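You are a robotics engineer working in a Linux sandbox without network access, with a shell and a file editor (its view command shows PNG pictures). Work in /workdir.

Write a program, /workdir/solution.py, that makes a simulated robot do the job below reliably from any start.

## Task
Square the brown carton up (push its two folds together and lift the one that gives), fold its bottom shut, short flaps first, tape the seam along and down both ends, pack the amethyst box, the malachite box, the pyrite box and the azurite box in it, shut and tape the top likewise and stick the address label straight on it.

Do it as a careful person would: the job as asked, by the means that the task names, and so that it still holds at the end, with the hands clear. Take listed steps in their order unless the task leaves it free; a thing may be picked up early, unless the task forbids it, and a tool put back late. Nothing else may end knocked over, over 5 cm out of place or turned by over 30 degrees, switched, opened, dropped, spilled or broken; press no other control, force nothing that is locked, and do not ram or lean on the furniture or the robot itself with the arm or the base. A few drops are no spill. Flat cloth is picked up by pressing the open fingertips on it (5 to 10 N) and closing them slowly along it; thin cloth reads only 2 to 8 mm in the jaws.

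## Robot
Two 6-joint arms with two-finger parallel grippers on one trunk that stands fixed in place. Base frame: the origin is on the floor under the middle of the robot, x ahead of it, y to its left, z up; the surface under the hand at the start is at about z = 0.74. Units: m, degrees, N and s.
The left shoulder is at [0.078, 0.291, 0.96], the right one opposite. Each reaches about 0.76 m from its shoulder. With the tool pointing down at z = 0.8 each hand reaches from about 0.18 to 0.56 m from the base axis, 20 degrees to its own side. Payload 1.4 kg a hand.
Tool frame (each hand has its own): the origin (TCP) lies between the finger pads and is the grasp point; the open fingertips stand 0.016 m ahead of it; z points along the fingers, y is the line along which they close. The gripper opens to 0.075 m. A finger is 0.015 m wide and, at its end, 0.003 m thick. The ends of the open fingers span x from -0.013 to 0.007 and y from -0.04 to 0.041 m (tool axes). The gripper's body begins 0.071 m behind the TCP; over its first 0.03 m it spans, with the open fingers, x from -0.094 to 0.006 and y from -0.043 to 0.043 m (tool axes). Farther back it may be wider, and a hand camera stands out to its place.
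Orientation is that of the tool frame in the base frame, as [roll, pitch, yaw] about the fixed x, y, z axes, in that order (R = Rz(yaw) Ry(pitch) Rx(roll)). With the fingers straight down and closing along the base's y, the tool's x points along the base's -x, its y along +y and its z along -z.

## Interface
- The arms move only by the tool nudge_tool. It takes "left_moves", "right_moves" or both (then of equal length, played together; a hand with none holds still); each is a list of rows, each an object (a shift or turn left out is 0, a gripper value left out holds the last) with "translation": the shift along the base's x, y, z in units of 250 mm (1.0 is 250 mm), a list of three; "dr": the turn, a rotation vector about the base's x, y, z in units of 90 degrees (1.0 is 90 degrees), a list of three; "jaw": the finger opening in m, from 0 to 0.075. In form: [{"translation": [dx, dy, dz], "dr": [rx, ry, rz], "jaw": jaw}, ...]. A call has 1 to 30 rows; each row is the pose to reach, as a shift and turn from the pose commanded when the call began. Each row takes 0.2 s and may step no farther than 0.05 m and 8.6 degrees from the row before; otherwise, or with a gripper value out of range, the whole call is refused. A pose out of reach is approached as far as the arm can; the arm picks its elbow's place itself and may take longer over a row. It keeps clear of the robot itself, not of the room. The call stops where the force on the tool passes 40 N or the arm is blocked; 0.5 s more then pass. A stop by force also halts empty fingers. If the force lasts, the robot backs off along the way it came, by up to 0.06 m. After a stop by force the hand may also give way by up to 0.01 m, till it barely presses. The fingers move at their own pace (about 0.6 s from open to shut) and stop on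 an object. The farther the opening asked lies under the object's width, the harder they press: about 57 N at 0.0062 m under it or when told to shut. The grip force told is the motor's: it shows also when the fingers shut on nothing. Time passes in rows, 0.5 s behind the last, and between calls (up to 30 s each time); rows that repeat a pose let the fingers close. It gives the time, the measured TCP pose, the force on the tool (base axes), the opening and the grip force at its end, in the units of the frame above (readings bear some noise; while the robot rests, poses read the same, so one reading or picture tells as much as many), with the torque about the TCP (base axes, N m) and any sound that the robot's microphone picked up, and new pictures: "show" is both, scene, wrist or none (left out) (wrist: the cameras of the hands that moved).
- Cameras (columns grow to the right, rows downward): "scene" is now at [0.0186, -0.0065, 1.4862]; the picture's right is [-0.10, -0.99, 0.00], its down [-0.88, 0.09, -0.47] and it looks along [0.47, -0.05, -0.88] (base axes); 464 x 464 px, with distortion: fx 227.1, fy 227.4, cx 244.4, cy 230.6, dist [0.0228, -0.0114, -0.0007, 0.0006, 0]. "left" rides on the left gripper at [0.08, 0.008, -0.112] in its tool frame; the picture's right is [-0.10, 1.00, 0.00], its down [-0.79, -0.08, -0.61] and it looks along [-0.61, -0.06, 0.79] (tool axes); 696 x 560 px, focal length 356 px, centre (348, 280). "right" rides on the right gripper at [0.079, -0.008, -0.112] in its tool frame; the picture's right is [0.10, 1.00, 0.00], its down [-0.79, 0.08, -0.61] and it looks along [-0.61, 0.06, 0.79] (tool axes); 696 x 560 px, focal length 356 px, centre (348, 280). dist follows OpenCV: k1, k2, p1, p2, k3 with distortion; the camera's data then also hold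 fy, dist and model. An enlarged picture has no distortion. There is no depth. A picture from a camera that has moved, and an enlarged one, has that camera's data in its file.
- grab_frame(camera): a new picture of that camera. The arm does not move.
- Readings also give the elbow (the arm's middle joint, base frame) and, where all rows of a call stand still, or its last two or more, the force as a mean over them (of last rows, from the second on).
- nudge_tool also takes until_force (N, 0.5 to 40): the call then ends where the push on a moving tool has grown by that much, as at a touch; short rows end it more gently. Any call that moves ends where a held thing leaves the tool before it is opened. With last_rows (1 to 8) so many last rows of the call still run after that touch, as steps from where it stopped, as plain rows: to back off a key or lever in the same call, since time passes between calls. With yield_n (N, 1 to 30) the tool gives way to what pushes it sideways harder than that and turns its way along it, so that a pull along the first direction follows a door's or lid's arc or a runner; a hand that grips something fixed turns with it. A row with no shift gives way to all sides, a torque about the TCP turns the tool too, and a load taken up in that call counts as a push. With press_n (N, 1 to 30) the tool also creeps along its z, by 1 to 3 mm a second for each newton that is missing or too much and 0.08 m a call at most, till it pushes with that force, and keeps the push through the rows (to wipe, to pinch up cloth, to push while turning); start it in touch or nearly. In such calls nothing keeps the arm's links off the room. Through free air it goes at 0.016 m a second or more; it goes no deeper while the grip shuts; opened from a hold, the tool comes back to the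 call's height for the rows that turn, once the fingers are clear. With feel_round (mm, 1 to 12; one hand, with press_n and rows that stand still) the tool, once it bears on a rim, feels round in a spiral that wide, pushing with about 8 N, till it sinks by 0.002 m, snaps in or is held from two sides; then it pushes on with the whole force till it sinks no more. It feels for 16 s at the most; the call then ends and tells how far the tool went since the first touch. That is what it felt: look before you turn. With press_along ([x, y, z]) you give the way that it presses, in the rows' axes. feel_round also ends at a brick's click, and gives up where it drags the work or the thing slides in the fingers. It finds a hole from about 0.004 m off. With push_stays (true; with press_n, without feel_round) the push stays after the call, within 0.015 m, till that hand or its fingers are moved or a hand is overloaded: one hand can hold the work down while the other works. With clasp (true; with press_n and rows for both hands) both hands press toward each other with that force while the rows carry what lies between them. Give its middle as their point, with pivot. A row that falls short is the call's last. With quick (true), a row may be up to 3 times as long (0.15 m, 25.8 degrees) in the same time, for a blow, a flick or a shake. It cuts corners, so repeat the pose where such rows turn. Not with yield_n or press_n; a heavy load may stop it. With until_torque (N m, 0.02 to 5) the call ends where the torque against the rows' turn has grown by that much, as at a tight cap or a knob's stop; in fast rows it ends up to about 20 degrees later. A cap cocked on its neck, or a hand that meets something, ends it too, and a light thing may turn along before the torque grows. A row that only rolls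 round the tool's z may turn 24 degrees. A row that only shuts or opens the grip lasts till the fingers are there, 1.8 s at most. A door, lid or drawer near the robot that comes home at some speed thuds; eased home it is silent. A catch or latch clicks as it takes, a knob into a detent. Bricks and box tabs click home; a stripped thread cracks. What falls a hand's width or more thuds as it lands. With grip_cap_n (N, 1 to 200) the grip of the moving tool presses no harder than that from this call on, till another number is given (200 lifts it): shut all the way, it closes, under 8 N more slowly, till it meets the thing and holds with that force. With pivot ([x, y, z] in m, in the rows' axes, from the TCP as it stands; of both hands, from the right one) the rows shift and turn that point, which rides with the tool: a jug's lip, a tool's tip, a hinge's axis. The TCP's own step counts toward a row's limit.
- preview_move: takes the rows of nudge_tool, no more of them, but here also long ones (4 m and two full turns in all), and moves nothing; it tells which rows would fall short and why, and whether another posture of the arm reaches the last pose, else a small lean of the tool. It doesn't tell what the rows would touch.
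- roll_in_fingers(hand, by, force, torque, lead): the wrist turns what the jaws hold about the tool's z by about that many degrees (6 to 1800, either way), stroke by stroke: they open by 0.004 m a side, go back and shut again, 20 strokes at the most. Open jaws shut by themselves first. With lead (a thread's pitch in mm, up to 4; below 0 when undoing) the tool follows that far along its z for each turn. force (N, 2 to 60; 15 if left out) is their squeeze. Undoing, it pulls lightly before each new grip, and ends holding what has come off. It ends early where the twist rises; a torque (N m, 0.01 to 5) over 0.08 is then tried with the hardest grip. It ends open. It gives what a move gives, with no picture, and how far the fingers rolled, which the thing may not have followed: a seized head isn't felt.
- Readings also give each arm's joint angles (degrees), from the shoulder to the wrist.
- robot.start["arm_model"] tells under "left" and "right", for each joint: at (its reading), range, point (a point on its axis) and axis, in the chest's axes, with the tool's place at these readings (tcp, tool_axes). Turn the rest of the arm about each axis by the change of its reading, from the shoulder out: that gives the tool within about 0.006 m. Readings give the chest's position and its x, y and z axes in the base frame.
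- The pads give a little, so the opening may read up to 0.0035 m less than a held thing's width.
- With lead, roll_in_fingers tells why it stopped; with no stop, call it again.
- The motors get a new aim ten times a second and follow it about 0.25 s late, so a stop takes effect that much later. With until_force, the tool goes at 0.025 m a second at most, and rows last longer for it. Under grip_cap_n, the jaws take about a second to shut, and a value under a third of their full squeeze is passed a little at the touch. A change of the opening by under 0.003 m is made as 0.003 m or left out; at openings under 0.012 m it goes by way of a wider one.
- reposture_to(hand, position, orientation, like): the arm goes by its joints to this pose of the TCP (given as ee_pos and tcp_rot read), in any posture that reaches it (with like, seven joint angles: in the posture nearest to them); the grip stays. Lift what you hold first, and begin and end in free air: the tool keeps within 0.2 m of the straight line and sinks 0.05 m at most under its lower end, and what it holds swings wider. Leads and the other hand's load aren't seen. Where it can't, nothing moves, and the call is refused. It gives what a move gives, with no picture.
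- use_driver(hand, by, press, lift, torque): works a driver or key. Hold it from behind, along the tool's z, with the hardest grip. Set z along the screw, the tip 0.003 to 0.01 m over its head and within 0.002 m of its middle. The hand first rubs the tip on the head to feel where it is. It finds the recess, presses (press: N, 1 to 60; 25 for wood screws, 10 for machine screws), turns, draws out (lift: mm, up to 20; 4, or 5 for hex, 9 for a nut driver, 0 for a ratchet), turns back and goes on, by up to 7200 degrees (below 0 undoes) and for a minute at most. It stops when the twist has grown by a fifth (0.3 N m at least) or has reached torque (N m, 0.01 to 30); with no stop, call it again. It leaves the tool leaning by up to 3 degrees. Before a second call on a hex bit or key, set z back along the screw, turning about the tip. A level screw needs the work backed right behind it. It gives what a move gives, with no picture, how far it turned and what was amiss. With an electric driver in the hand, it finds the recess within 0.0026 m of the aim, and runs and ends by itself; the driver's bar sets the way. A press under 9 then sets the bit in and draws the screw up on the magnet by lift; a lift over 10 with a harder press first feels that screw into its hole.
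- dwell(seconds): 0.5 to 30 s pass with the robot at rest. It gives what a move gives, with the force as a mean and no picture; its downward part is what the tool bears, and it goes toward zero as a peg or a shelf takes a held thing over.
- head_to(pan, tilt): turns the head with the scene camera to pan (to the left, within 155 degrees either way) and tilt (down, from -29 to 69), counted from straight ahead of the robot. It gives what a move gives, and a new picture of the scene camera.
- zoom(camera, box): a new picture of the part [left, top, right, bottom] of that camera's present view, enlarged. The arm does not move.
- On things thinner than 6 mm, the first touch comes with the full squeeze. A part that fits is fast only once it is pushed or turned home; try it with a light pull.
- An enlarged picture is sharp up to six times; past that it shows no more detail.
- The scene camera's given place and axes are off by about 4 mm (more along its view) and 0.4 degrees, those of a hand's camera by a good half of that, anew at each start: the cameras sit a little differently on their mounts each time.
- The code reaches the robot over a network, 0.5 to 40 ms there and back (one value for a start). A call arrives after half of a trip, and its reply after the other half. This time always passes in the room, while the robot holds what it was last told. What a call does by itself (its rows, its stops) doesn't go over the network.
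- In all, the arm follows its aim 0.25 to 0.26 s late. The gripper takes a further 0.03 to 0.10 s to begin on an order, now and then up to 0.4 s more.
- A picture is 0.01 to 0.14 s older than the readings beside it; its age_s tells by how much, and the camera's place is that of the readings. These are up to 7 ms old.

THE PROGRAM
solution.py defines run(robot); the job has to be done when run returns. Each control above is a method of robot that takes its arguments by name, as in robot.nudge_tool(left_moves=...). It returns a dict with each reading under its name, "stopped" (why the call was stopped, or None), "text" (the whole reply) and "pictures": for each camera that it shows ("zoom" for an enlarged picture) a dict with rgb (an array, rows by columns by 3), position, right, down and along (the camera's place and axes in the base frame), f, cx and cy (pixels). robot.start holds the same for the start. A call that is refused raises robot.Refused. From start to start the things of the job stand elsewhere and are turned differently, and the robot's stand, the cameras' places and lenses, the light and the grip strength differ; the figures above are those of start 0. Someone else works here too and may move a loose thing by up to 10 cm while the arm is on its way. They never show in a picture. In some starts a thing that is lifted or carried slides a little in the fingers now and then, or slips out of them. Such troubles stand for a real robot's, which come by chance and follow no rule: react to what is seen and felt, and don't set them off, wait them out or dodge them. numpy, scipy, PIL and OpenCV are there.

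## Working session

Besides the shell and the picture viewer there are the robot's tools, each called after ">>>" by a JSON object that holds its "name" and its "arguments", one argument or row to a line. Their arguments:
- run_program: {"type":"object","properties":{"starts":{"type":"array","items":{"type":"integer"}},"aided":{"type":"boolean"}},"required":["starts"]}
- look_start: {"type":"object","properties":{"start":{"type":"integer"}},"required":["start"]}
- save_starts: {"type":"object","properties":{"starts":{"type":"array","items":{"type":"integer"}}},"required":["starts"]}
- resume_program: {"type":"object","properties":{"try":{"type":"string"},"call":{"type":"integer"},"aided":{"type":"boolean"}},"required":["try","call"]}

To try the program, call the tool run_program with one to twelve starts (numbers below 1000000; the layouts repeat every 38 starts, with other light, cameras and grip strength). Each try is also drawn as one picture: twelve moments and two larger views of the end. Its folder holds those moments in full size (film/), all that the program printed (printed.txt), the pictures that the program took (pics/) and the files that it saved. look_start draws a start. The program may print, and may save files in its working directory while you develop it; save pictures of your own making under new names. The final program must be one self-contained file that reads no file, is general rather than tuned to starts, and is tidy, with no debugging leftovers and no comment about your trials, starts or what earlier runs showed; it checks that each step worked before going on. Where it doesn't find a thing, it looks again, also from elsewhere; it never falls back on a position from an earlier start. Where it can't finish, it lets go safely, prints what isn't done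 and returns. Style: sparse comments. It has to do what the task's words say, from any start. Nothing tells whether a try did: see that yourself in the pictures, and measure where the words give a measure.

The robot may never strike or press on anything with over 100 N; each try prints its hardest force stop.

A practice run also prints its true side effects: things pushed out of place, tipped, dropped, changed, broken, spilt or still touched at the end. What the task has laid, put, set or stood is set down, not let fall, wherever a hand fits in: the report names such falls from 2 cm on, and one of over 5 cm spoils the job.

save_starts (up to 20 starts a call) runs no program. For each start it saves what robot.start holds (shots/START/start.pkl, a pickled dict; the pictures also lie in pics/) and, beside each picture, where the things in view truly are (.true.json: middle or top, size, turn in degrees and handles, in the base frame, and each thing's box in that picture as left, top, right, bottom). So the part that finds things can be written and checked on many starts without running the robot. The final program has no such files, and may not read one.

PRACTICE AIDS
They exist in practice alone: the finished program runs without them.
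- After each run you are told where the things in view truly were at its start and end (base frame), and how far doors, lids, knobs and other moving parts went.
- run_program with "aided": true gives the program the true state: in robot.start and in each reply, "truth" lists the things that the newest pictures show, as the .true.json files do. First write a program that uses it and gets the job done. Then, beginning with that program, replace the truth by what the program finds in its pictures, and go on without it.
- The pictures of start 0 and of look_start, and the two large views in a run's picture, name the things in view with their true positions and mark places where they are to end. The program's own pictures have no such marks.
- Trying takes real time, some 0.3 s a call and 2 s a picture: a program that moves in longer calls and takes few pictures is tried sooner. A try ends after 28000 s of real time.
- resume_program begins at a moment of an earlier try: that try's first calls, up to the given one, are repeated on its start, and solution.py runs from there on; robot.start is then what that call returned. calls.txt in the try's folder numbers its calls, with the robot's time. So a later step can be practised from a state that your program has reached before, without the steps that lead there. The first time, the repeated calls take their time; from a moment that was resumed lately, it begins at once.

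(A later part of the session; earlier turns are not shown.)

>>> {"name": "run_program", "arguments": {
  "starts": [456,458,459,461,464,467,468,507,470,473,482,484],
  "aided": false
}}

```text
start 456: the program ran to its end; ended at 1416 s after 754 calls; force stops 0; side effects: none; picture: runs/131_start456/film.png
truly, at the start (base frame, m): brown carton middle [0.355, -0.125, 0.742], turned -83.0 degrees; amethyst box middle [0.255, 0.045, 0.757], turned -91.0 degrees; brown carton inside top [0.313, -0.13, 0.813], turned -83.0 degrees; malachite box middle [0.302, 0.14, 0.757], turned 43.0 degrees; pyrite box middle [0.398, 0.086, 0.757], turned -17.0 degrees; azurite box middle [0.509, 0.182, 0.757], turned -46.0 degrees; address label middle [0.527, -0.007, 0.815], turned -74.0 degrees; brown carton left bottom flap middle [0.271, -0.1, 0.748], turned to 0.0 degrees (shut 90.0, open 0.0); brown carton front bottom flap middle [0.272, -0.135, 0.742], turned to 0.0 degrees (shut 90.0, open 0.0); brown carton left wall middle [0.351, -0.09, 0.748], turned to 2.0 degrees (shut 90.0, open 0.0); brown carton left top flap middle [0.43, -0.079, 0.748], turned to 0.0 degrees (shut 90.0, open 0.0); brown carton back bottom flap middle [0.29, -0.274, 0.751], turned to 0.0 degrees (shut 90.0, open 0.0); brown carton front top flap middle [0.438, -0.114, 0.742], turned to 0.0 degrees (shut 90.0, open 0.0); brown carton back wall middle [0.373, -0.263, 0.751], turned to 178.0 degrees (shut 90.0, open 0.0); brown carton back top flap middle [0.457, -0.252, 0.751], turned to 0.0 degrees (shut 90.0, open 0.0); label feeder middle [0.552, 0.0, 0.777], turned -74.0 degrees
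truly, at the end (base frame, m): brown carton middle [0.369, -0.184, 0.79], turned -60.0 degrees; address label middle [0.331, -0.212, 0.84], turned -149.0 degrees; brown carton back wall middle [0.245, -0.257, 0.79], turned to 90.7 degrees (shut 90.0, open 0.0); brown carton back top flap middle [0.276, -0.239, 0.837], turned to 91.1 degrees (shut 90.0, open 0.0); brown carton right top flap middle [0.343, -0.283, 0.826], turned to 103.7 degrees (shut 90.0, open 0.0); brown carton right wall middle [0.361, -0.313, 0.79], turned to 89.3 degrees (shut 90.0, open 0.0); brown carton back bottom flap middle [0.276, -0.239, 0.742], turned to 90.0 degrees (shut 90.0, open 0.0); brown carton front top flap middle [0.338, -0.202, 0.837], turned to 91.2 degrees (shut 90.0, open 0.0); brown carton left top flap middle [0.272, -0.158, 0.825], turned to 104.5 degrees (shut 90.0, open 0.0); brown carton front bottom flap middle [0.338, -0.202, 0.742], turned to 90.0 degrees (shut 90.0, open 0.0); brown carton left wall middle [0.254, -0.128, 0.79], turned to 89.3 degrees (shut 90.0, open 0.0); red tape gun middle [0.517, -0.542, 0.769], turned 4.0 degrees
truly, parts that move: brown carton left bottom flap turns from 90 (shut) to 0 (open) degrees: 0 at the start, 0 to 166.5 on the way, 89.7 at the end; brown carton front bottom flap turns from 90 (shut) to 0 (open) degrees: 0 at the start, -1.5 to 91.1 on the way, 90 at the end; brown carton left wall turns from 90 (shut) to 0 (open) degrees: 2 at the start, 2 to 135 on the way, 89.3 at the end; brown carton left top flap turns from 90 (shut) to 0 (open) degrees: 0 at the start, 0 to 160.8 on the way, 104.5 at the end; brown carton back bottom flap turns from 90 (shut) to 0 (open) degrees: 0 at the start, -12 to 91.2 on the way,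 90 at the end; brown carton front top flap turns from 90 (shut) to 0 (open) degrees: 0 at the start, -0.1 to 91.3 on the way, 91.2 at the end; brown carton back wall turns from 90 (shut) to 0 (open) degrees: 178 at the start, 45 to 178 on the way, 90.7 at the end; brown carton back top flap turns from 90 (shut) to 0 (open) degrees: 0 at the start, -8.7 to 91.4 on the way, 91.1 at the end
turn it upright: the carton did not tip over
All done.

start 458: the program ran to its end; ended at 1285 s after 661 calls; force stops 0; side effects: none; picture: runs/131_start458/film.png
truly, at the start (base frame, m): brown carton middle [0.508, -0.002, 0.742], turned -87.0 degrees; amethyst box middle [0.393, 0.181, 0.757], turned -93.0 degrees; brown carton inside top [0.466, -0.005, 0.813], turned -87.0 degrees; malachite box middle [0.57, 0.215, 0.757], turned -116.0 degrees; pyrite box middle [0.414, 0.374, 0.757], turned -112.0 degrees; azurite box middle [0.421, 0.263, 0.757], turned -8.0 degrees; address label middle [0.672, 0.23, 0.815], turned -108.0 degrees; brown carton front bottom flap middle [0.425, -0.007, 0.742], turned to 0.0 degrees (shut 90.0, open 0.0); brown carton left bottom flap middle [0.427, 0.028, 0.748], turned to 0.0 degrees (shut 90.0, open 0.0); brown carton back bottom flap middle [0.432, -0.147, 0.751], turned to 0.0 degrees (shut 90.0, open 0.0); brown carton left wall middle [0.507, 0.033, 0.748], turned to 2.0 degrees (shut 90.0, open 0.0); brown carton back wall middle [0.516, -0.142, 0.751], turned to 178.0 degrees (shut 90.0, open 0.0); brown carton left top flap middle [0.586, 0.037, 0.748], turned to 0.0 degrees (shut 90.0, open 0.0); brown carton front top flap middle [0.592, 0.002, 0.742], turned to 0.0 degrees (shut 90.0, open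 0.0); brown carton back top flap middle [0.6, -0.138, 0.751], turned to 0.0 degrees (shut 90.0, open 0.0)
truly, at the end (base frame, m): address label middle [0.49, -0.015, 0.84], turned -173.0 degrees
truly, parts that move: brown carton front bottom flap turns from 90 (shut) to 0 (open) degrees: 0 at the start, 0 to 91.1 on the way, 90 at the end; brown carton left bottom flap turns from 90 (shut) to 0 (open) degrees: 0 at the start, 0 to 165.3 on the way, 89.7 at the end; brown carton back bottom flap turns from 90 (shut) to 0 (open) degrees: 0 at the start, -9.3 to 91.1 on the way, 90 at the end; brown carton left wall turns from 90 (shut) to 0 (open) degrees: 2 at the start, 2 to 135 on the way, 90.2 at the end; brown carton back wall turns from 90 (shut) to 0 (open) degrees: 178 at the start, 45 to 178 on the way, 89.8 at the end; brown carton left top flap turns from 90 (shut) to 0 (open) degrees: 0 at the start, 0 to 137 on the way, 94.6 at the end; brown carton front top flap turns from 90 (shut) to 0 (open) degrees: 0 at the start, 0 to 90.9 on the way, 90.7 at the end; brown carton back top flap turns from 90 (shut) to 0 (open) degrees: 0 at the start, -10.8 to 90.8 on the way, 90.6 at the end
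All done.

start 459: the program ran to its end; ended at 1351 s after 713 calls; force stops 0; side effects: none; picture: runs/131_start459/film.png
truly, at the start (base frame, m): brown carton middle [0.435, -0.105, 0.742], turned -101.0 degrees; amethyst box middle [0.411, 0.279, 0.757], turned -79.0 degrees; brown carton inside top [0.394, -0.097, 0.813], turned -101.0 degrees; malachite box middle [0.339, 0.075, 0.757], turned 13.0 degrees; pyrite box middle [0.433, 0.075, 0.757], turned -85.0 degrees; azurite box middle [0.511, 0.118, 0.757], turned -2.0 degrees; address label middle [0.611, 0.027, 0.815], turned -90.0 degrees; brown carton front bottom flap middle [0.353, -0.089, 0.742], turned to 0.0 degrees (shut 90.0, open 0.0); brown carton left bottom flap middle [0.364, -0.055, 0.748], turned to 0.0 degrees (shut 90.0, open 0.0); brown carton back bottom flap middle [0.326, -0.226, 0.751], turned to 0.0 degrees (shut 90.0, open 0.0); brown carton left wall middle [0.442, -0.07, 0.748], turned to 2.0 degrees (shut 90.0, open 0.0); brown carton back wall middle [0.409, -0.242, 0.751], turned to 178.0 degrees (shut 90.0, open 0.0); brown carton left top flap middle [0.521, -0.085, 0.748], turned to 0.0 degrees (shut 90.0, open 0.0); brown carton front top flap middle [0.518, -0.121, 0.742], turned to 0.0 degrees (shut 90.0, open 0.0); brown carton back top flap middle [0.491, -0.258, 0.751], turned to 0.0 degrees (shut 90.0, open 0.0); label feeder middle [0.637, 0.027, 0.777], turned -90.0 degrees
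truly, at the end (base frame, m): brown carton middle [0.416, -0.103, 0.79], turned -71.0 degrees; address label middle [0.367, -0.11, 0.84], turned -160.0 degrees; brown carton right wall middle [0.382, -0.228, 0.79], turned to 89.7 degrees (shut 90.0, open 0.0); brown carton right top flap middle [0.371, -0.195, 0.828], turned to 100.4 degrees (shut 90.0, open 0.0); brown carton back wall middle [0.28, -0.15, 0.79], turned to 90.3 degrees (shut 90.0, open 0.0); brown carton back top flap middle [0.314, -0.138, 0.837], turned to 91.0 degrees (shut 90.0, open 0.0)
truly, parts that move: brown carton front bottom flap turns from 90 (shut) to 0 (open) degrees: 0 at the start, 0 to 91.2 on the way, 90 at the end; brown carton left bottom flap turns from 90 (shut) to 0 (open) degrees: 0 at the start, 0 to 167.1 on the way, 89.7 at the end; brown carton back bottom flap turns from 90 (shut) to 0 (open) degrees: 0 at the start, -11 to 91.2 on the way, 90 at the end; brown carton left wall turns from 90 (shut) to 0 (open) degrees: 2 at the start, 2 to 135 on the way, 89.7 at the end; brown carton back wall turns from 90 (shut) to 0 (open) degrees: 178 at the start, 45 to 178 on the way, 90.3 at the end; brown carton left top flap turns from 90 (shut) to 0 (open) degrees: 0 at the start, 0 to 163.7 on the way, 99.5 at the end; brown carton front top flap turns from 90 (shut) to 0 (open) degrees: 0 at the start, -0.9 to 91.1 on the way, 91 at the end; brown carton back top flap turns from 90 (shut) to 0 (open) degrees: 0 at the start, -9.1 to 91.2 on the way, 91 at the end
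All done.

start 461: the program ran to its end; ended at 1383 s after 729 calls; force stops 0; side effects: none; picture: runs/131_start461/film.png
truly, at the start (base frame, m): brown carton middle [0.43, -0.167, 0.742], turned -114.0 degrees; amethyst box middle [0.354, 0.035, 0.757], turned -78.0 degrees; brown carton inside top [0.392, -0.149, 0.813], turned -114.0 degrees; malachite box middle [0.306, 0.142, 0.757], turned 119.0 degrees; pyrite box middle [0.466, 0.047, 0.757], turned -21.0 degrees; azurite box middle [0.398, 0.19, 0.757], turned 116.0 degrees; address label middle [0.577, 0.094, 0.815], turned -77.0 degrees; brown carton left bottom flap middle [0.372, -0.102, 0.748], turned to 0.0 degrees (shut 90.0, open 0.0); brown carton front bottom flap middle [0.354, -0.132, 0.742], turned to 0.0 degrees (shut 90.0, open 0.0); brown carton left wall middle [0.445, -0.134, 0.748], turned to 2.0 degrees (shut 90.0, open 0.0); brown carton back bottom flap middle [0.296, -0.26, 0.751], turned to 0.0 degrees (shut 90.0, open 0.0); brown carton back wall middle [0.373, -0.294, 0.751], turned to 178.0 degrees (shut 90.0, open 0.0); brown carton left top flap middle [0.518, -0.167, 0.748], turned to 0.0 degrees (shut 90.0, open 0.0); brown carton front top flap middle [0.507, -0.201, 0.742], turned to 0.0 degrees (shut 90.0, open 0.0); brown carton back top flap middle [0.449, -0.329, 0.751], turned to 0.0 degrees (shut 90.0, open 0.0); label feeder middle [0.602, 0.1, 0.777], turned -77.0 degrees
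truly, at the end (base frame, m): brown carton middle [0.423, -0.104, 0.79], turned -72.0 degrees; address label middle [0.369, -0.126, 0.839], turned -165.0 degrees; brown carton right wall middle [0.388, -0.228, 0.79], turned to 89.8 degrees (shut 90.0, open 0.0); brown carton right top flap middle [0.377, -0.195, 0.826], turned to 102.4 degrees (shut 90.0, open 0.0); brown carton back wall middle [0.286, -0.149, 0.79], turned to 90.2 degrees (shut 90.0, open 0.0); brown carton back top flap middle [0.32, -0.138, 0.837], turned to 91.1 degrees (shut 90.0, open 0.0); red tape gun middle [0.509, -0.491, 0.769], turned 1.0 degrees
truly, parts that move: brown carton left bottom flap turns from 90 (shut) to 0 (open) degrees: 0 at the start, 0 to 167.1 on the way, 89.7 at the end; brown carton front bottom flap turns from 90 (shut) to 0 (open) degrees: 0 at the start, 0 to 91.2 on the way, 90 at the end; brown carton left wall turns from 90 (shut) to 0 (open) degrees: 2 at the start, 2 to 135 on the way, 89.8 at the end; brown carton back bottom flap turns from 90 (shut) to 0 (open) degrees: 0 at the start, -10.8 to 91.2 on the way, 90 at the end; brown carton back wall turns from 90 (shut) to 0 (open) degrees: 178 at the start, 45 to 178 on the way, 90.2 at the end; brown carton left top flap turns from 90 (shut) to 0 (open) degrees: 0 at the start, 0 to 163.3 on the way, 103.3 at the end; brown carton front top flap turns from 90 (shut) to 0 (open) degrees: 0 at the start, -0.3 to 91.3 on the way, 91.2 at the end; brown carton back top flap turns from 90 (shut) to 0 (open) degrees: 0 at the start, -9 to 91.3 on the way, 91.1 at the end
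stick the label on: the label did not come off its feeder
All done.

start 464: the program ran to its end; ended at 1276 s after 683 calls; force stops 0; side effects: none; picture: runs/131_start464/film.png
truly, at the start (base frame, m): brown carton middle [0.508, -0.171, 0.742], turned -128.0 degrees; amethyst box middle [0.341, 0.006, 0.757], turned -158.0 degrees; brown carton inside top [0.475, -0.145, 0.813], turned -128.0 degrees; malachite box middle [0.364, 0.126, 0.757], turned 101.0 degrees; pyrite box middle [0.522, 0.074, 0.757], turned -105.0 degrees; azurite box middle [0.489, 0.2, 0.757], turned 14.0 degrees; address label middle [0.65, 0.14, 0.815], turned -98.0 degrees; brown carton back bottom flap middle [0.356, -0.229, 0.751], turned to 0.0 degrees (shut 90.0, open 0.0); brown carton front bottom flap middle [0.442, -0.119, 0.742], turned to 0.0 degrees (shut 90.0, open 0.0); brown carton left bottom flap middle [0.467, -0.094, 0.748], turned to 0.0 degrees (shut 90.0, open 0.0); brown carton back wall middle [0.421, -0.281, 0.751], turned to 178.0 degrees (shut 90.0, open 0.0); brown carton left wall middle [0.53, -0.144, 0.748], turned to 2.0 degrees (shut 90.0, open 0.0); brown carton back top flap middle [0.487, -0.333, 0.751], turned to 0.0 degrees (shut 90.0, open 0.0); brown carton front top flap middle [0.574, -0.223, 0.742], turned to 0.0 degrees (shut 90.0, open 0.0); brown carton left top flap middle [0.593, -0.193, 0.748], turned to 0.0 degrees (shut 90.0, open 0.0); label feeder middle [0.676, 0.137, 0.777], turned -98.0 degrees
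truly, at the end (base frame, m): brown carton middle [0.464, -0.067, 0.79], turned -87.0 degrees; address label middle [0.411, -0.074, 0.84], turned -177.0 degrees; brown carton right wall middle [0.397, -0.18, 0.79], turned to 87.4 degrees (shut 90.0, open 0.0); brown carton right top flap middle [0.394, -0.145, 0.828], turned to 99.9 degrees (shut 90.0, open 0.0)
truly, parts that move: brown carton back bottom flap turns from 90 (shut) to 0 (open) degrees: 0 at the start, -11.3 to 90.7 on the way, 90 at the end; brown carton front bottom flap turns from 90 (shut) to 0 (open) degrees: 0 at the start, 0 to 90.6 on the way, 90 at the end; brown carton left bottom flap turns from 90 (shut) to 0 (open) degrees: 0 at the start, 0 to 164.8 on the way, 89.7 at the end; brown carton back wall turns from 90 (shut) to 0 (open) degrees: 178 at the start, 45 to 178 on the way, 92.6 at the end; brown carton left wall turns from 90 (shut) to 0 (open) degrees: 2 at the start, 2 to 135 on the way, 87.4 at the end; brown carton back top flap turns from 90 (shut) to 0 (open) degrees: 0 at the start, -8.2 to 90.7 on the way, 90.6 at the end; brown carton front top flap turns from 90 (shut) to 0 (open) degrees: 0 at the start, -1.5 to 90.7 on the way, 90.6 at the end; brown carton left top flap turns from 90 (shut) to 0 (open) degrees: 0 at the start, 0 to 164.5 on the way, 100.9 at the end
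All done.

start 467: the program ran to its end; ended at 1335 s after 697 calls; force stops 0; side effects: none; picture: runs/131_start467/film.png
truly, at the start (base frame, m): brown carton middle [0.38, -0.185, 0.742], turned -90.0 degrees; amethyst box middle [0.249, 0.028, 0.757], turned -111.0 degrees; brown carton inside top [0.337, -0.185, 0.813], turned -90.0 degrees; malachite box middle [0.266, 0.142, 0.757], turned 55.0 degrees; pyrite box middle [0.377, 0.022, 0.757], turned -93.0 degrees; azurite box middle [0.407, 0.113, 0.757], turned -47.0 degrees; address label middle [0.51, 0.07, 0.815], turned -90.0 degrees; brown carton left wall middle [0.38, -0.15, 0.748], turned to 2.0 degrees (shut 90.0, open 0.0); brown carton left bottom flap middle [0.3, -0.15, 0.748], turned to 0.0 degrees (shut 90.0, open 0.0); brown carton front bottom flap middle [0.296, -0.185, 0.742], turned to 0.0 degrees (shut 90.0, open 0.0); brown carton back wall middle [0.38, -0.325, 0.751], turned to 178.0 degrees (shut 90.0, open 0.0); brown carton back bottom flap middle [0.296, -0.325, 0.751], turned to 0.0 degrees (shut 90.0, open 0.0); brown carton left top flap middle [0.459, -0.15, 0.748], turned to 0.0 degrees (shut 90.0, open 0.0); brown carton front top flap middle [0.463, -0.185, 0.742], turned to 0.0 degrees (shut 90.0, open 0.0); brown carton back top flap middle [0.463, -0.325, 0.751], turned to 0.0 degrees (shut 90.0, open 0.0); label feeder middle [0.536, 0.07, 0.777], turned -90.0 degrees
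truly, at the end (base frame, m): address label middle [0.399, -0.154, 0.84], turned -164.0 degrees; red tape gun middle [0.432, -0.55, 0.769], turned 12.0 degrees; brown carton back wall middle [0.307, -0.188, 0.79], turned to 91.0 degrees (shut 90.0, open 0.0); brown carton right top flap middle [0.397, -0.234, 0.827], turned to 101.2 degrees (shut 90.0, open 0.0); brown carton right wall middle [0.408, -0.267, 0.79], turned to 89.0 degrees (shut 90.0, open 0.0); brown carton back top flap middle [0.341, -0.177, 0.837], turned to 90.9 degrees (shut 90.0, open 0.0); brown carton front top flap middle [0.409, -0.153, 0.837], turned to 90.9 degrees (shut 90.0, open 0.0); brown carton left top flap middle [0.353, -0.097, 0.827], turned to 101.0 degrees (shut 90.0, open 0.0)
truly, parts that move: brown carton left wall turns from 90 (shut) to 0 (open) degrees: 2 at the start, 2 to 135 on the way, 89 at the end; brown carton left bottom flap turns from 90 (shut) to 0 (open) degrees: 0 at the start, 0 to 165.6 on the way, 89.7 at the end; brown carton front bottom flap turns from 90 (shut) to 0 (open) degrees: 0 at the start, -0.1 to 91 on the way, 90 at the end; brown carton back wall turns from 90 (shut) to 0 (open) degrees: 178 at the start, 45 to 178 on the way, 91 at the end; brown carton back bottom flap turns from 90 (shut) to 0 (open) degrees: 0 at the start, -10.1 to 91.1 on the way, 90 at the end; brown carton left top flap turns from 90 (shut) to 0 (open) degrees: 0 at the start, 0 to 163.1 on the way, 101 at the end; brown carton front top flap turns from 90 (shut) to 0 (open) degrees: 0 at the start, -1.4 to 91 on the way, 90.9 at the end; brown carton back top flap turns from 90 (shut) to 0 (open) degrees: 0 at the start, -12.2 to 91.1 on the way, 90.9 at the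 end
All done.

start 468: the program ran to its end; ended at 1314 s after 748 calls; force stops 0; side effects: swap gun on the floor; picture: runs/131_start468/film.png
truly, at the start (base frame, m): brown carton middle [0.352, -0.107, 0.742], turned -70.0 degrees; amethyst box middle [0.287, 0.057, 0.757], turned -172.0 degrees; brown carton inside top [0.312, -0.121, 0.813], turned -70.0 degrees; malachite box middle [0.588, 0.248, 0.757], turned 169.0 degrees; pyrite box middle [0.434, 0.142, 0.757], turned -87.0 degrees; azurite box middle [0.32, 0.168, 0.757], turned 151.0 degrees; address label middle [0.554, 0.106, 0.815], turned -81.0 degrees; brown carton left bottom flap middle [0.265, -0.101, 0.748], turned to 0.0 degrees (shut 90.0, open 0.0); brown carton front bottom flap middle [0.273, -0.135, 0.742], turned to 0.0 degrees (shut 90.0, open 0.0); brown carton left wall middle [0.34, -0.074, 0.748], turned to 2.0 degrees (shut 90.0, open 0.0); brown carton left top flap middle [0.415, -0.047, 0.748], turned to 0.0 degrees (shut 90.0, open 0.0); brown carton back bottom flap middle [0.32, -0.267, 0.751], turned to 0.0 degrees (shut 90.0, open 0.0); label feeder middle [0.58, 0.11, 0.777], turned -81.0 degrees; brown carton front top flap middle [0.431, -0.078, 0.742], turned to 0.0 degrees (shut 90.0, open 0.0); brown carton back wall middle [0.399, -0.239, 0.751], turned to 178.0 degrees (shut 90.0, open 0.0); brown carton back top flap middle [0.478, -0.21, 0.751], turned to 0.0 degrees (shut 90.0, open 0.0)
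truly, at the end (base frame, m): brown carton middle [0.304, -0.081, 0.79], turned 86.0 degrees; address label middle [0.554, 0.106, 0.815], turned -81.0 degrees; brown carton left wall middle [0.368, -0.193, 0.79], turned to 89.8 degrees (shut 90.0, open 0.0); brown carton left top flap middle [0.37, -0.158, 0.826], turned to 103.5 degrees (shut 90.0, open 0.0); brown carton front top flap middle [0.339, -0.084, 0.837], turned to 91.1 degrees (shut 90.0, open 0.0)
truly, parts that move: brown carton left bottom flap turns from 90 (shut) to 0 (open) degrees: 0 at the start, 0 to 164 on the way, 89.7 at the end; brown carton front bottom flap turns from 90 (shut) to 0 (open) degrees: 0 at the start, 0 to 91.2 on the way, 90.1 at the end; brown carton left wall turns from 90 (shut) to 0 (open) degrees: 2 at the start, 2 to 135 on the way, 89.8 at the end; brown carton left top flap turns from 90 (shut) to 0 (open) degrees: 0 at the start, 0 to 164.9 on the way, 103.5 at the end; brown carton back bottom flap turns from 90 (shut) to 0 (open) degrees: 0 at the start, -11.9 to 91.2 on the way, 90.1 at the end; brown carton front top flap turns from 90 (shut) to 0 (open) degrees: 0 at the start, -0.4 to 91.1 on the way, 91.1 at the end; brown carton back wall turns from 90 (shut) to 0 (open) degrees: 178 at the start, 45 to 178 on the way, 90.2 at the end; brown carton back top flap turns from 90 (shut) to 0 (open) degrees: 0 at the start, -4.6 to 91.4 on the way, 91.3 at the end
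tape one end (top): a move ended early: stopped in row 14 (right hand): the held thing left the tool; the commanded pose is now the measured one
tape one end (top): not found: tape gun
tape one end (top): not found: tape gun
tape one end (top): not found: tape gun
tape one end (top): not found: tape gun
tape one end (top): not found: tape gun
tape one end (top): not found: tape gun
tape one end (top): not found: tape gun
Not done: tape one end (top); turn the carton round (top); tape the other end (top); stick the label on; put the tape gun back

start 507: the program ran to its end; ended at 1327 s after 695 calls; force stops 0; side effects: none; picture: runs/131_start507/film.png
truly, at the start (base frame, m): brown carton middle [0.37, -0.182, 0.742], turned -112.0 degrees; amethyst box middle [0.265, 0.085, 0.757], turned -100.0 degrees; brown carton inside top [0.331, -0.167, 0.813], turned -112.0 degrees; malachite box middle [0.274, 0.223, 0.757], turned -19.0 degrees; pyrite box middle [0.416, 0.174, 0.757], turned -50.0 degrees; azurite box middle [0.35, 0.032, 0.757], turned 13.0 degrees; address label middle [0.53, 0.072, 0.815], turned -85.0 degrees; brown carton left bottom flap middle [0.309, -0.12, 0.748], turned to 0.0 degrees (shut 90.0, open 0.0); brown carton front bottom flap middle [0.293, -0.151, 0.742], turned to 0.0 degrees (shut 90.0, open 0.0); brown carton left wall middle [0.383, -0.15, 0.748], turned to 2.0 degrees (shut 90.0, open 0.0); brown carton left top flap middle [0.458, -0.179, 0.748], turned to 0.0 degrees (shut 90.0, open 0.0); brown carton front top flap middle [0.448, -0.213, 0.742], turned to 0.0 degrees (shut 90.0, open 0.0); brown carton back bottom flap middle [0.241, -0.281, 0.751], turned to 0.0 degrees (shut 90.0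, open 0.0); label feeder middle [0.556, 0.074, 0.777], turned -85.0 degrees; brown carton back wall middle [0.318, -0.312, 0.751], turned to 178.0 degrees (shut 90.0, open 0.0); brown carton back top flap middle [0.396, -0.343, 0.751], turned to 0.0 degrees (shut 90.0, open 0.0)
truly, at the end (base frame, m): address label middle [0.391, -0.154, 0.84], turned -162.0 degrees; brown carton back wall middle [0.307, -0.194, 0.79], turned to 91.7 degrees (shut 90.0, open 0.0); brown carton right top flap middle [0.396, -0.238, 0.828], turned to 100.2 degrees (shut 90.0, open 0.0); brown carton right wall middle [0.408, -0.271, 0.79], turned to 88.3 degrees (shut 90.0, open 0.0); brown carton back top flap middle [0.341, -0.183, 0.838], turned to 90.7 degrees (shut 90.0, open 0.0); red tape gun middle [0.466, -0.505, 0.769], turned -8.0 degrees; brown carton front top flap middle [0.408, -0.157, 0.838], turned to 90.8 degrees (shut 90.0, open 0.0)
truly, parts that move: brown carton left bottom flap turns from 90 (shut) to 0 (open) degrees: 0 at the start, 0 to 165.4 on the way, 89.7 at the end; brown carton front bottom flap turns from 90 (shut) to 0 (open) degrees: 0 at the start, 0 to 90.8 on the way, 90 at the end; brown carton left wall turns from 90 (shut) to 0 (open) degrees: 2 at the start, 2 to 135 on the way, 88.3 at the end; brown carton left top flap turns from 90 (shut) to 0 (open) degrees: 0 at the start, 0 to 162 on the way, 101.1 at the end; brown carton front top flap turns from 90 (shut) to 0 (open) degrees: 0 at the start, -0.1 to 90.9 on the way, 90.8 at the end; brown carton back bottom flap turns from 90 (shut) to 0 (open) degrees: 0 at the start, -9.2 to 90.8 on the way, 90 at the end; brown carton back wall turns from 90 (shut) to 0 (open) degrees: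 178 at the start, 45 to 178 on the way, 91.7 at the end; brown carton back top flap turns from 90 (shut) to 0 (open) degrees: 0 at the start, -9 to 91 on the way, 90.7 at the end
All done.

start 470: the program ran to its end; ended at 1300 s after 681 calls; force stops 0; side effects: none; picture: runs/131_start470/film.png
truly, at the start (base frame, m): amethyst box middle [0.368, 0.112, 0.757], turned -16.0 degrees; brown carton inside top [0.459, -0.164, 0.813], turned -95.0 degrees; malachite box middle [0.476, 0.094, 0.757], turned -170.0 degrees; pyrite box middle [0.343, -0.071, 0.757], turned -169.0 degrees; azurite box middle [0.475, 0.22, 0.757], turned 54.0 degrees; address label middle [0.645, 0.12, 0.815], turned -73.0 degrees; brown carton left bottom flap middle [0.424, -0.126, 0.748], turned to 0.0 degrees (shut 90.0, open 0.0); brown carton front bottom flap middle [0.417, -0.161, 0.742], turned to 0.0 degrees (shut 90.0, open 0.0); brown carton back bottom flap middle [0.406, -0.3, 0.751], turned to 0.0 degrees (shut 90.0, open 0.0); brown carton left wall middle [0.504, -0.133, 0.748], turned to 2.0 degrees (shut 90.0, open 0.0); brown carton back wall middle [0.489, -0.307, 0.751], turned to 178.0 degrees (shut 90.0, open 0.0); brown carton left top flap middle [0.583, -0.14, 0.748], turned to 0.0 degrees (shut 90.0, open 0.0); brown carton front top flap middle [0.584, -0.175, 0.742], turned to 0.0 degrees (shut 90.0, open 0.0); brown carton back top flap middle [0.573, -0.314, 0.751], turned to 0.0 degrees (shut 90.0, open 0.0)
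truly, at the end (base frame, m): address label middle [0.419, -0.078, 0.841], turned -159.0 degrees; red tape gun middle [0.522, -0.536, 0.769], turned 2.0 degrees
truly, parts that move: brown carton left bottom flap turns from 90 (shut) to 0 (open) degrees: 0 at the start, 0 to 164.5 on the way, 89.7 at the end; brown carton front bottom flap turns from 90 (shut) to 0 (open) degrees: 0 at the start, -1 to 90.9 on the way, 90 at the end; brown carton back bottom flap turns from 90 (shut) to 0 (open) degrees: 0 at the start, -13 to 90.6 on the way, 90 at the end; brown carton left wall turns from 90 (shut) to 0 (open) degrees: 2 at the start, 2 to 135 on the way, 88.1 at the end; brown carton back wall turns from 90 (shut) to 0 (open) degrees: 178 at the start, 45 to 178 on the way, 91.9 at the end; brown carton left top flap turns from 90 (shut) to 0 (open) degrees: 0 at the start, 0 to 158.3 on the way, 96 at the end; brown carton front top flap turns from 90 (shut) to 0 (open) degrees: 0 at the start, -1 to 90.8 on the way, 90.2 at the end; brown carton back top flap turns from 90 (shut) to 0 (open) degrees: 0 at the start, -12.4 to 89.7 on the way, 89.6 at the end
All done.

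start 473: the program ran to its end; ended at 1463 s after 802 calls; force stops 0; side effects: none; picture: runs/131_start473/film.png
truly, at the start (base frame, m): brown carton middle [0.288, 0.007, 0.742], turned -67.0 degrees; amethyst box middle [0.247, 0.242, 0.757], turned 76.0 degrees; brown carton inside top [0.249, -0.01, 0.813], turned -67.0 degrees; malachite box middle [0.347, 0.206, 0.757], turned 162.0 degrees; pyrite box middle [0.402, 0.34, 0.757], turned -166.0 degrees; azurite box middle [0.299, 0.334, 0.757], turned -10.0 degrees; address label middle [0.437, 0.221, 0.815], turned -90.0 degrees; brown carton left wall middle [0.274, 0.039, 0.748], turned to 2.0 degrees (shut 90.0, open 0.0); brown carton left bottom flap middle [0.2, 0.007, 0.748], turned to 0.0 degrees (shut 90.0, open 0.0); brown carton front bottom flap middle [0.211, -0.026, 0.742], turned to 0.0 degrees (shut 90.0, open 0.0); brown carton left top flap middle [0.347, 0.071, 0.748], turned to 0.0 degrees (shut 90.0, open 0.0); brown carton front top flap middle [0.365, 0.04, 0.742], turned to 0.0 degrees (shut 90.0, open 0.0); brown carton back wall middle [0.344, -0.121, 0.751], turned to 178.0 degrees (shut 90.0, open 0.0); brown carton back bottom flap middle [0.267, -0.155, 0.751], turned to 0.0 degrees (shut 90.0, open 0.0); brown carton back top flap middle [0.42, -0.088, 0.751], turned to 0.0 degrees (shut 90.0, open 0.0); label feeder middle [0.463, 0.221, 0.777], turned -90.0 degrees
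truly, at the end (base frame, m): brown carton middle [0.432, -0.026, 0.79], turned -61.0 degrees; address label middle [0.377, -0.039, 0.84], turned -150.0 degrees; red tape gun middle [0.388, -0.326, 0.769], turned 7.0 degrees; brown carton back wall middle [0.307, -0.096, 0.79], turned to 89.8 degrees (shut 90.0, open 0.0); brown carton right wall middle [0.422, -0.154, 0.79], turned to 90.2 degrees (shut 90.0, open 0.0)
truly, parts that move: brown carton left wall turns from 90 (shut) to 0 (open) degrees: 2 at the start, 2 to 135 on the way, 90.2 at the end; brown carton left bottom flap turns from 90 (shut) to 0 (open) degrees: 0 at the start, 0 to 163.3 on the way, 89.7 at the end; brown carton front bottom flap turns from 90 (shut) to 0 (open) degrees: 0 at the start, 0 to 91.1 on the way, 90 at the end; brown carton left top flap turns from 90 (shut) to 0 (open) degrees: 0 at the start, 0 to 165.8 on the way, 100.7 at the end; brown carton front top flap turns from 90 (shut) to 0 (open) degrees: 0 at the start, -0.5 to 90.5 on the way, 90.4 at the end; brown carton back wall turns from 90 (shut) to 0 (open) degrees: 178 at the start, 45 to 178 on the way, 89.8 at the end; brown carton back bottom flap turns from 90 (shut) to 0 (open) degrees: 0 at the start, -10.6 to 90.8 on the way, 90 at the end; brown carton back top flap turns from 90 (shut) to 0 (open) degrees: 0 at the start, -6.3 to 90.2 on the way, 90.1 at the end
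square the carton up: a move ended early: stopped in row 8 (right hand): the held thing left the tool; the commanded pose is now the measured one
tape the other end (bottom): a move ended early: stopped in row 23 (right hand): the held thing left the tool; the commanded pose is now the measured one
All done.

start 482: the program ran to its end; ended at 1284 s after 678 calls; force stops 0; side effects: none; picture: runs/131_start482/film.png
truly, at the start (base frame, m): amethyst box middle [0.31, 0.19, 0.757], turned 86.0 degrees; brown carton inside top [0.427, -0.041, 0.813], turned -118.0 degrees; malachite box middle [0.365, 0.311, 0.757], turned -3.0 degrees; pyrite box middle [0.436, 0.116, 0.757], turned -78.0 degrees; azurite box middle [0.462, 0.255, 0.757], turned -83.0 degrees; address label middle [0.606, 0.158, 0.815], turned -82.0 degrees; brown carton back bottom flap middle [0.325, -0.145, 0.751], turned to 0.0 degrees (shut 90.0, open 0.0); brown carton front bottom flap middle [0.39, -0.021, 0.742], turned to 0.0 degrees (shut 90.0, open 0.0); brown carton left bottom flap middle [0.41, 0.008, 0.748], turned to 0.0 degrees (shut 90.0, open 0.0); brown carton right bottom flap middle [0.312, -0.178, 0.744], turned to -0.0 degrees (shut 90.0, open 0.0); brown carton back wall middle [0.399, -0.184, 0.751], turned to 178.0 degrees (shut 90.0, open 0.0); brown carton left wall middle [0.48, -0.029, 0.748], turned to 2.0 degrees (shut 90.0, open 0.0); brown carton back top flap middle [0.473, -0.223, 0.751], turned to 0.0 degrees (shut 90.0, open 0.0); brown carton front top flap middle [0.538, -0.099, 0.742], turned to 0.0 degrees (shut 90.0, open 0.0); brown carton left top flap middle [0.551, -0.066, 0.748], turned to 0.0 degrees (shut 90.0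, open 0.0); label feeder middle [0.632, 0.162, 0.777], turned -82.0 degrees
truly, at the end (base frame, m): address label middle [0.369, -0.055, 0.84], turned -152.0 degrees; red tape gun middle [0.43, -0.476, 0.769], turned 17.0 degrees
truly, parts that move: brown carton back bottom flap turns from 90 (shut) to 0 (open) degrees: 0 at the start, -7.5 to 90 on the way, 90 at the end; brown carton front bottom flap turns from 90 (shut) to 0 (open) degrees: 0 at the start, -1.4 to 90.6 on the way, 90 at the end; brown carton left bottom flap turns from 90 (shut) to 0 (open) degrees: 0 at the start, 0 to 163 on the way, 89.7 at the end; brown carton right bottom flap turns from 90 (shut) to 0 (open) degrees: -0 at the start, -0 to 163.3 on the way, 89.7 at the end; brown carton back wall turns from 90 (shut) to 0 (open) degrees: 178 at the start, 45 to 178 on the way, 90.9 at the end; brown carton left wall turns from 90 (shut) to 0 (open) degrees: 2 at the start, 2 to 135 on the way, 89.1 at the end; brown carton back top flap turns from 90 (shut) to 0 (open) degrees: 0 at the start, -7.1 to 90.4 on the way, 90.3 at the end; brown carton front top flap turns from 90 (shut) to 0 (open) degrees: 0 at the start, -2.4 to 90.6 on the way, 90.3 at the end
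All done.

start 484: the program ran to its end; ended at 1190 s after 629 calls; force stops 0; side effects: none; picture: runs/131_start484/film.png
truly, at the start (base frame, m): brown carton middle [0.453, -0.059, 0.742], turned -84.0 degrees; amethyst box middle [0.321, 0.277, 0.757], turned 36.0 degrees; brown carton inside top [0.411, -0.064, 0.813], turned -84.0 degrees; malachite box middle [0.312, 0.403, 0.757], turned 138.0 degrees; pyrite box middle [0.424, 0.183, 0.757], turned 145.0 degrees; azurite box middle [0.442, 0.3, 0.757], turned 0.0 degrees; address label middle [0.573, 0.255, 0.815], turned -111.0 degrees; brown carton left bottom flap middle [0.37, -0.033, 0.748], turned to 0.0 degrees (shut 90.0, open 0.0); brown carton front bottom flap middle [0.37, -0.068, 0.742], turned to 0.0 degrees (shut 90.0, open 0.0); brown carton left wall middle [0.449, -0.024, 0.748], turned to 2.0 degrees (shut 90.0, open 0.0); brown carton back bottom flap middle [0.384, -0.207, 0.751], turned to 0.0 degrees (shut 90.0, open 0.0); brown carton left top flap middle [0.529, -0.016, 0.748], turned to 0.0 degrees (shut 90.0, open 0.0); brown carton back wall middle [0.468, -0.198, 0.751], turned to 178.0 degrees (shut 90.0, open 0.0); brown carton front top flap middle [0.537, -0.05, 0.742], turned to 0.0 degrees (shut 90.0, open 0.0); label feeder middle [0.597, 0.246, 0.777], turned -111.0 degrees; brown carton back top flap middle [0.551, -0.189, 0.751], turned to 0.0 degrees (shut 90.0, open 0.0)
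truly, at the end (base frame, m): brown carton middle [0.443, -0.058, 0.79], turned -84.0 degrees; address label middle [0.383, -0.056, 0.839], turned -175.0 degrees; brown carton right wall middle [0.384, -0.173, 0.79], turned to 89.5 degrees (shut 90.0, open 0.0); brown carton right top flap middle [0.38, -0.138, 0.827], turned to 101.8 degrees (shut 90.0, open 0.0); red tape gun middle [0.506, -0.365, 0.769], turned 9.0 degrees
truly, parts that move: brown carton left bottom flap turns from 90 (shut) to 0 (open) degrees: 0 at the start, 0 to 162.1 on the way, 89.7 at the end; brown carton front bottom flap turns from 90 (shut) to 0 (open) degrees: 0 at the start, -1 to 91.1 on the way, 90 at the end; brown carton left wall turns from 90 (shut) to 0 (open) degrees: 2 at the start, 2 to 135 on the way, 89.5 at the end; brown carton back bottom flap turns from 90 (shut) to 0 (open) degrees: 0 at the start, -11.5 to 90.6 on the way, 90 at the end; brown carton left top flap turns from 90 (shut) to 0 (open) degrees: 0 at the start, 0 to 162.4 on the way, 103.2 at the end; brown carton back wall turns from 90 (shut) to 0 (open) degrees: 178 at the start, 45 to 178 on the way, 90.5 at the end; brown carton front top flap turns from 90 (shut) to 0 (open) degrees: 0 at the start, -0.4 to 91.3 on the way, 91.2 at the end; brown carton back top flap turns from 90 (shut) to 0 (open) degrees: 0 at the start, -8.7 to 90.9 on the way, 90.9 at the end
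All done.
```

```bash
cd /workdir && cat tools/ends.py tools/final.py && python3 tools/final.py 131 456 458 459 461 464 467 507 470 473 482 484 && cp /tmp/m.png /tmp/labels131.png && python3 tools/ends.py 131 456 458 459 461 464 467 507 470 473 482 484 && cp /tmp/m.png /tmp/ends131.png
```

```text
# ends.py RUN start... : per start, the close views of the taped ends, the seam after each second strip, and the last view
import sys,glob,json,os,cv2,numpy as np
rows=[]; W=int(os.environ.get('W',200))
for s in sys.argv[2:]:
    d=f'/workdir/runs/{sys.argv[1]}_start{s}'; fs=sorted(glob.glob(d+'/pics/*.png'),key=lambda f:int(os.path.basename(f).split('_')[0]))
    J={f:json.load(open(f[:-4]+'.json')) for f in fs}
    ends=[i for i,f in enumerate(fs) if f.endswith('_right.png') and J[f]['along'][1]>0.6 and J[f]['position'][1]>-0.5 and i>0]
    def im(f,crop=False):
        a=cv2.imread(f)
        if crop: a=a[0:440,128:568]
        return cv2.resize(a,(W,W),interpolation=cv2.INTER_AREA)
    ims=[im(fs[i],True) for i in ends]
    z=[im(fs[i+1]) for i in ends]
    bottom=[k for k,i in enumerate(ends) if J[fs[i]]['position'][2]>np.mean([J[fs[j]]['position'][2] for j in ends])]
    keep=bottom[-2:]+list(range(len(ends)))[-2:]
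    row=[ims[k] for k in keep[:2]]+[z[keep[1]]]+[ims[k] for k in keep[2:]]+[z[keep[-1]],im([f for f in fs if 'zoom' in f][-2])]
    row=np.hstack(row+[np.zeros((W,W,3),np.uint8)]*(7-len(row))); cv2.putText(row,f'{s} ({len(ends)})',(3,18),0,0.6,(0,255,255),2); rows.append(row)
cv2.imwrite('/tmp/m.png',np.vstack(rows))
# final.py RUN start... : per start, the last view into the open carton and the last view of the labelled carton
import sys,glob,json,os,cv2,numpy as np
W=int(os.environ.get('W',220)); cells=[]
for s in sys.argv[2:]:
    d=f'/workdir/runs/{sys.argv[1]}_start{s}'; fs=sorted(glob.glob(d+'/pics/*.png'),key=lambda f:int(os.path.basename(f).split('_')[0]))
    J={f:json.load(open(f[:-4]+'.json')) for f in fs}
    def aim(f):
        j=J[f]; n=cv2.imread(f).shape; p=np.array(j['position']); a=np.array(j['along'])+np.array(j['right'])*(n[1]/2-j['cx'])/j['f']+np.array(j['down'])*(n[0]/2-j['cy'])/j['f']; return p+a*(0.85-p[2])/a[2]
    def colours(f):
        h=cv2.cvtColor(cv2.imread(f),cv2.COLOR_BGR2HSV); n=h.shape[0]; h=h[n//5:4*n//5,n//5:4*n//5]
        return [(((h[...,0]>a)&(h[...,0]<b)&(h[...,1]>70)&(h[...,2]>25)).sum()) for a,b in ((45,90),(98,122),(124,150))]
    z=[f for f in fs if 'zoom' in f]
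    hands=[i for i,f in enumerate(fs) if 'zoom' not in f and 'scene' not in f and sum(c>300 for c in colours(f))>=1]
    after=[f for f in fs[hands[-1]:] if 'zoom' in f] if hands else z
    pair=np.hstack([cv2.resize(cv2.imread(f),(W,W),interpolation=cv2.INTER_AREA) for f in (after[int(os.environ.get('K',1))],[f for f in z if aim(f)[1]>-0.3][-1])])
    cv2.putText(pair,s,(3,18),0,0.6,(0,255,255),2); cells.append(pair)
cells+=[np.zeros_like(cells[0])]*(-len(cells)%3)
cv2.imwrite('/tmp/m.png',np.vstack([np.hstack(cells[i:i+3]) for i in range(0,len(cells),3)]))
```

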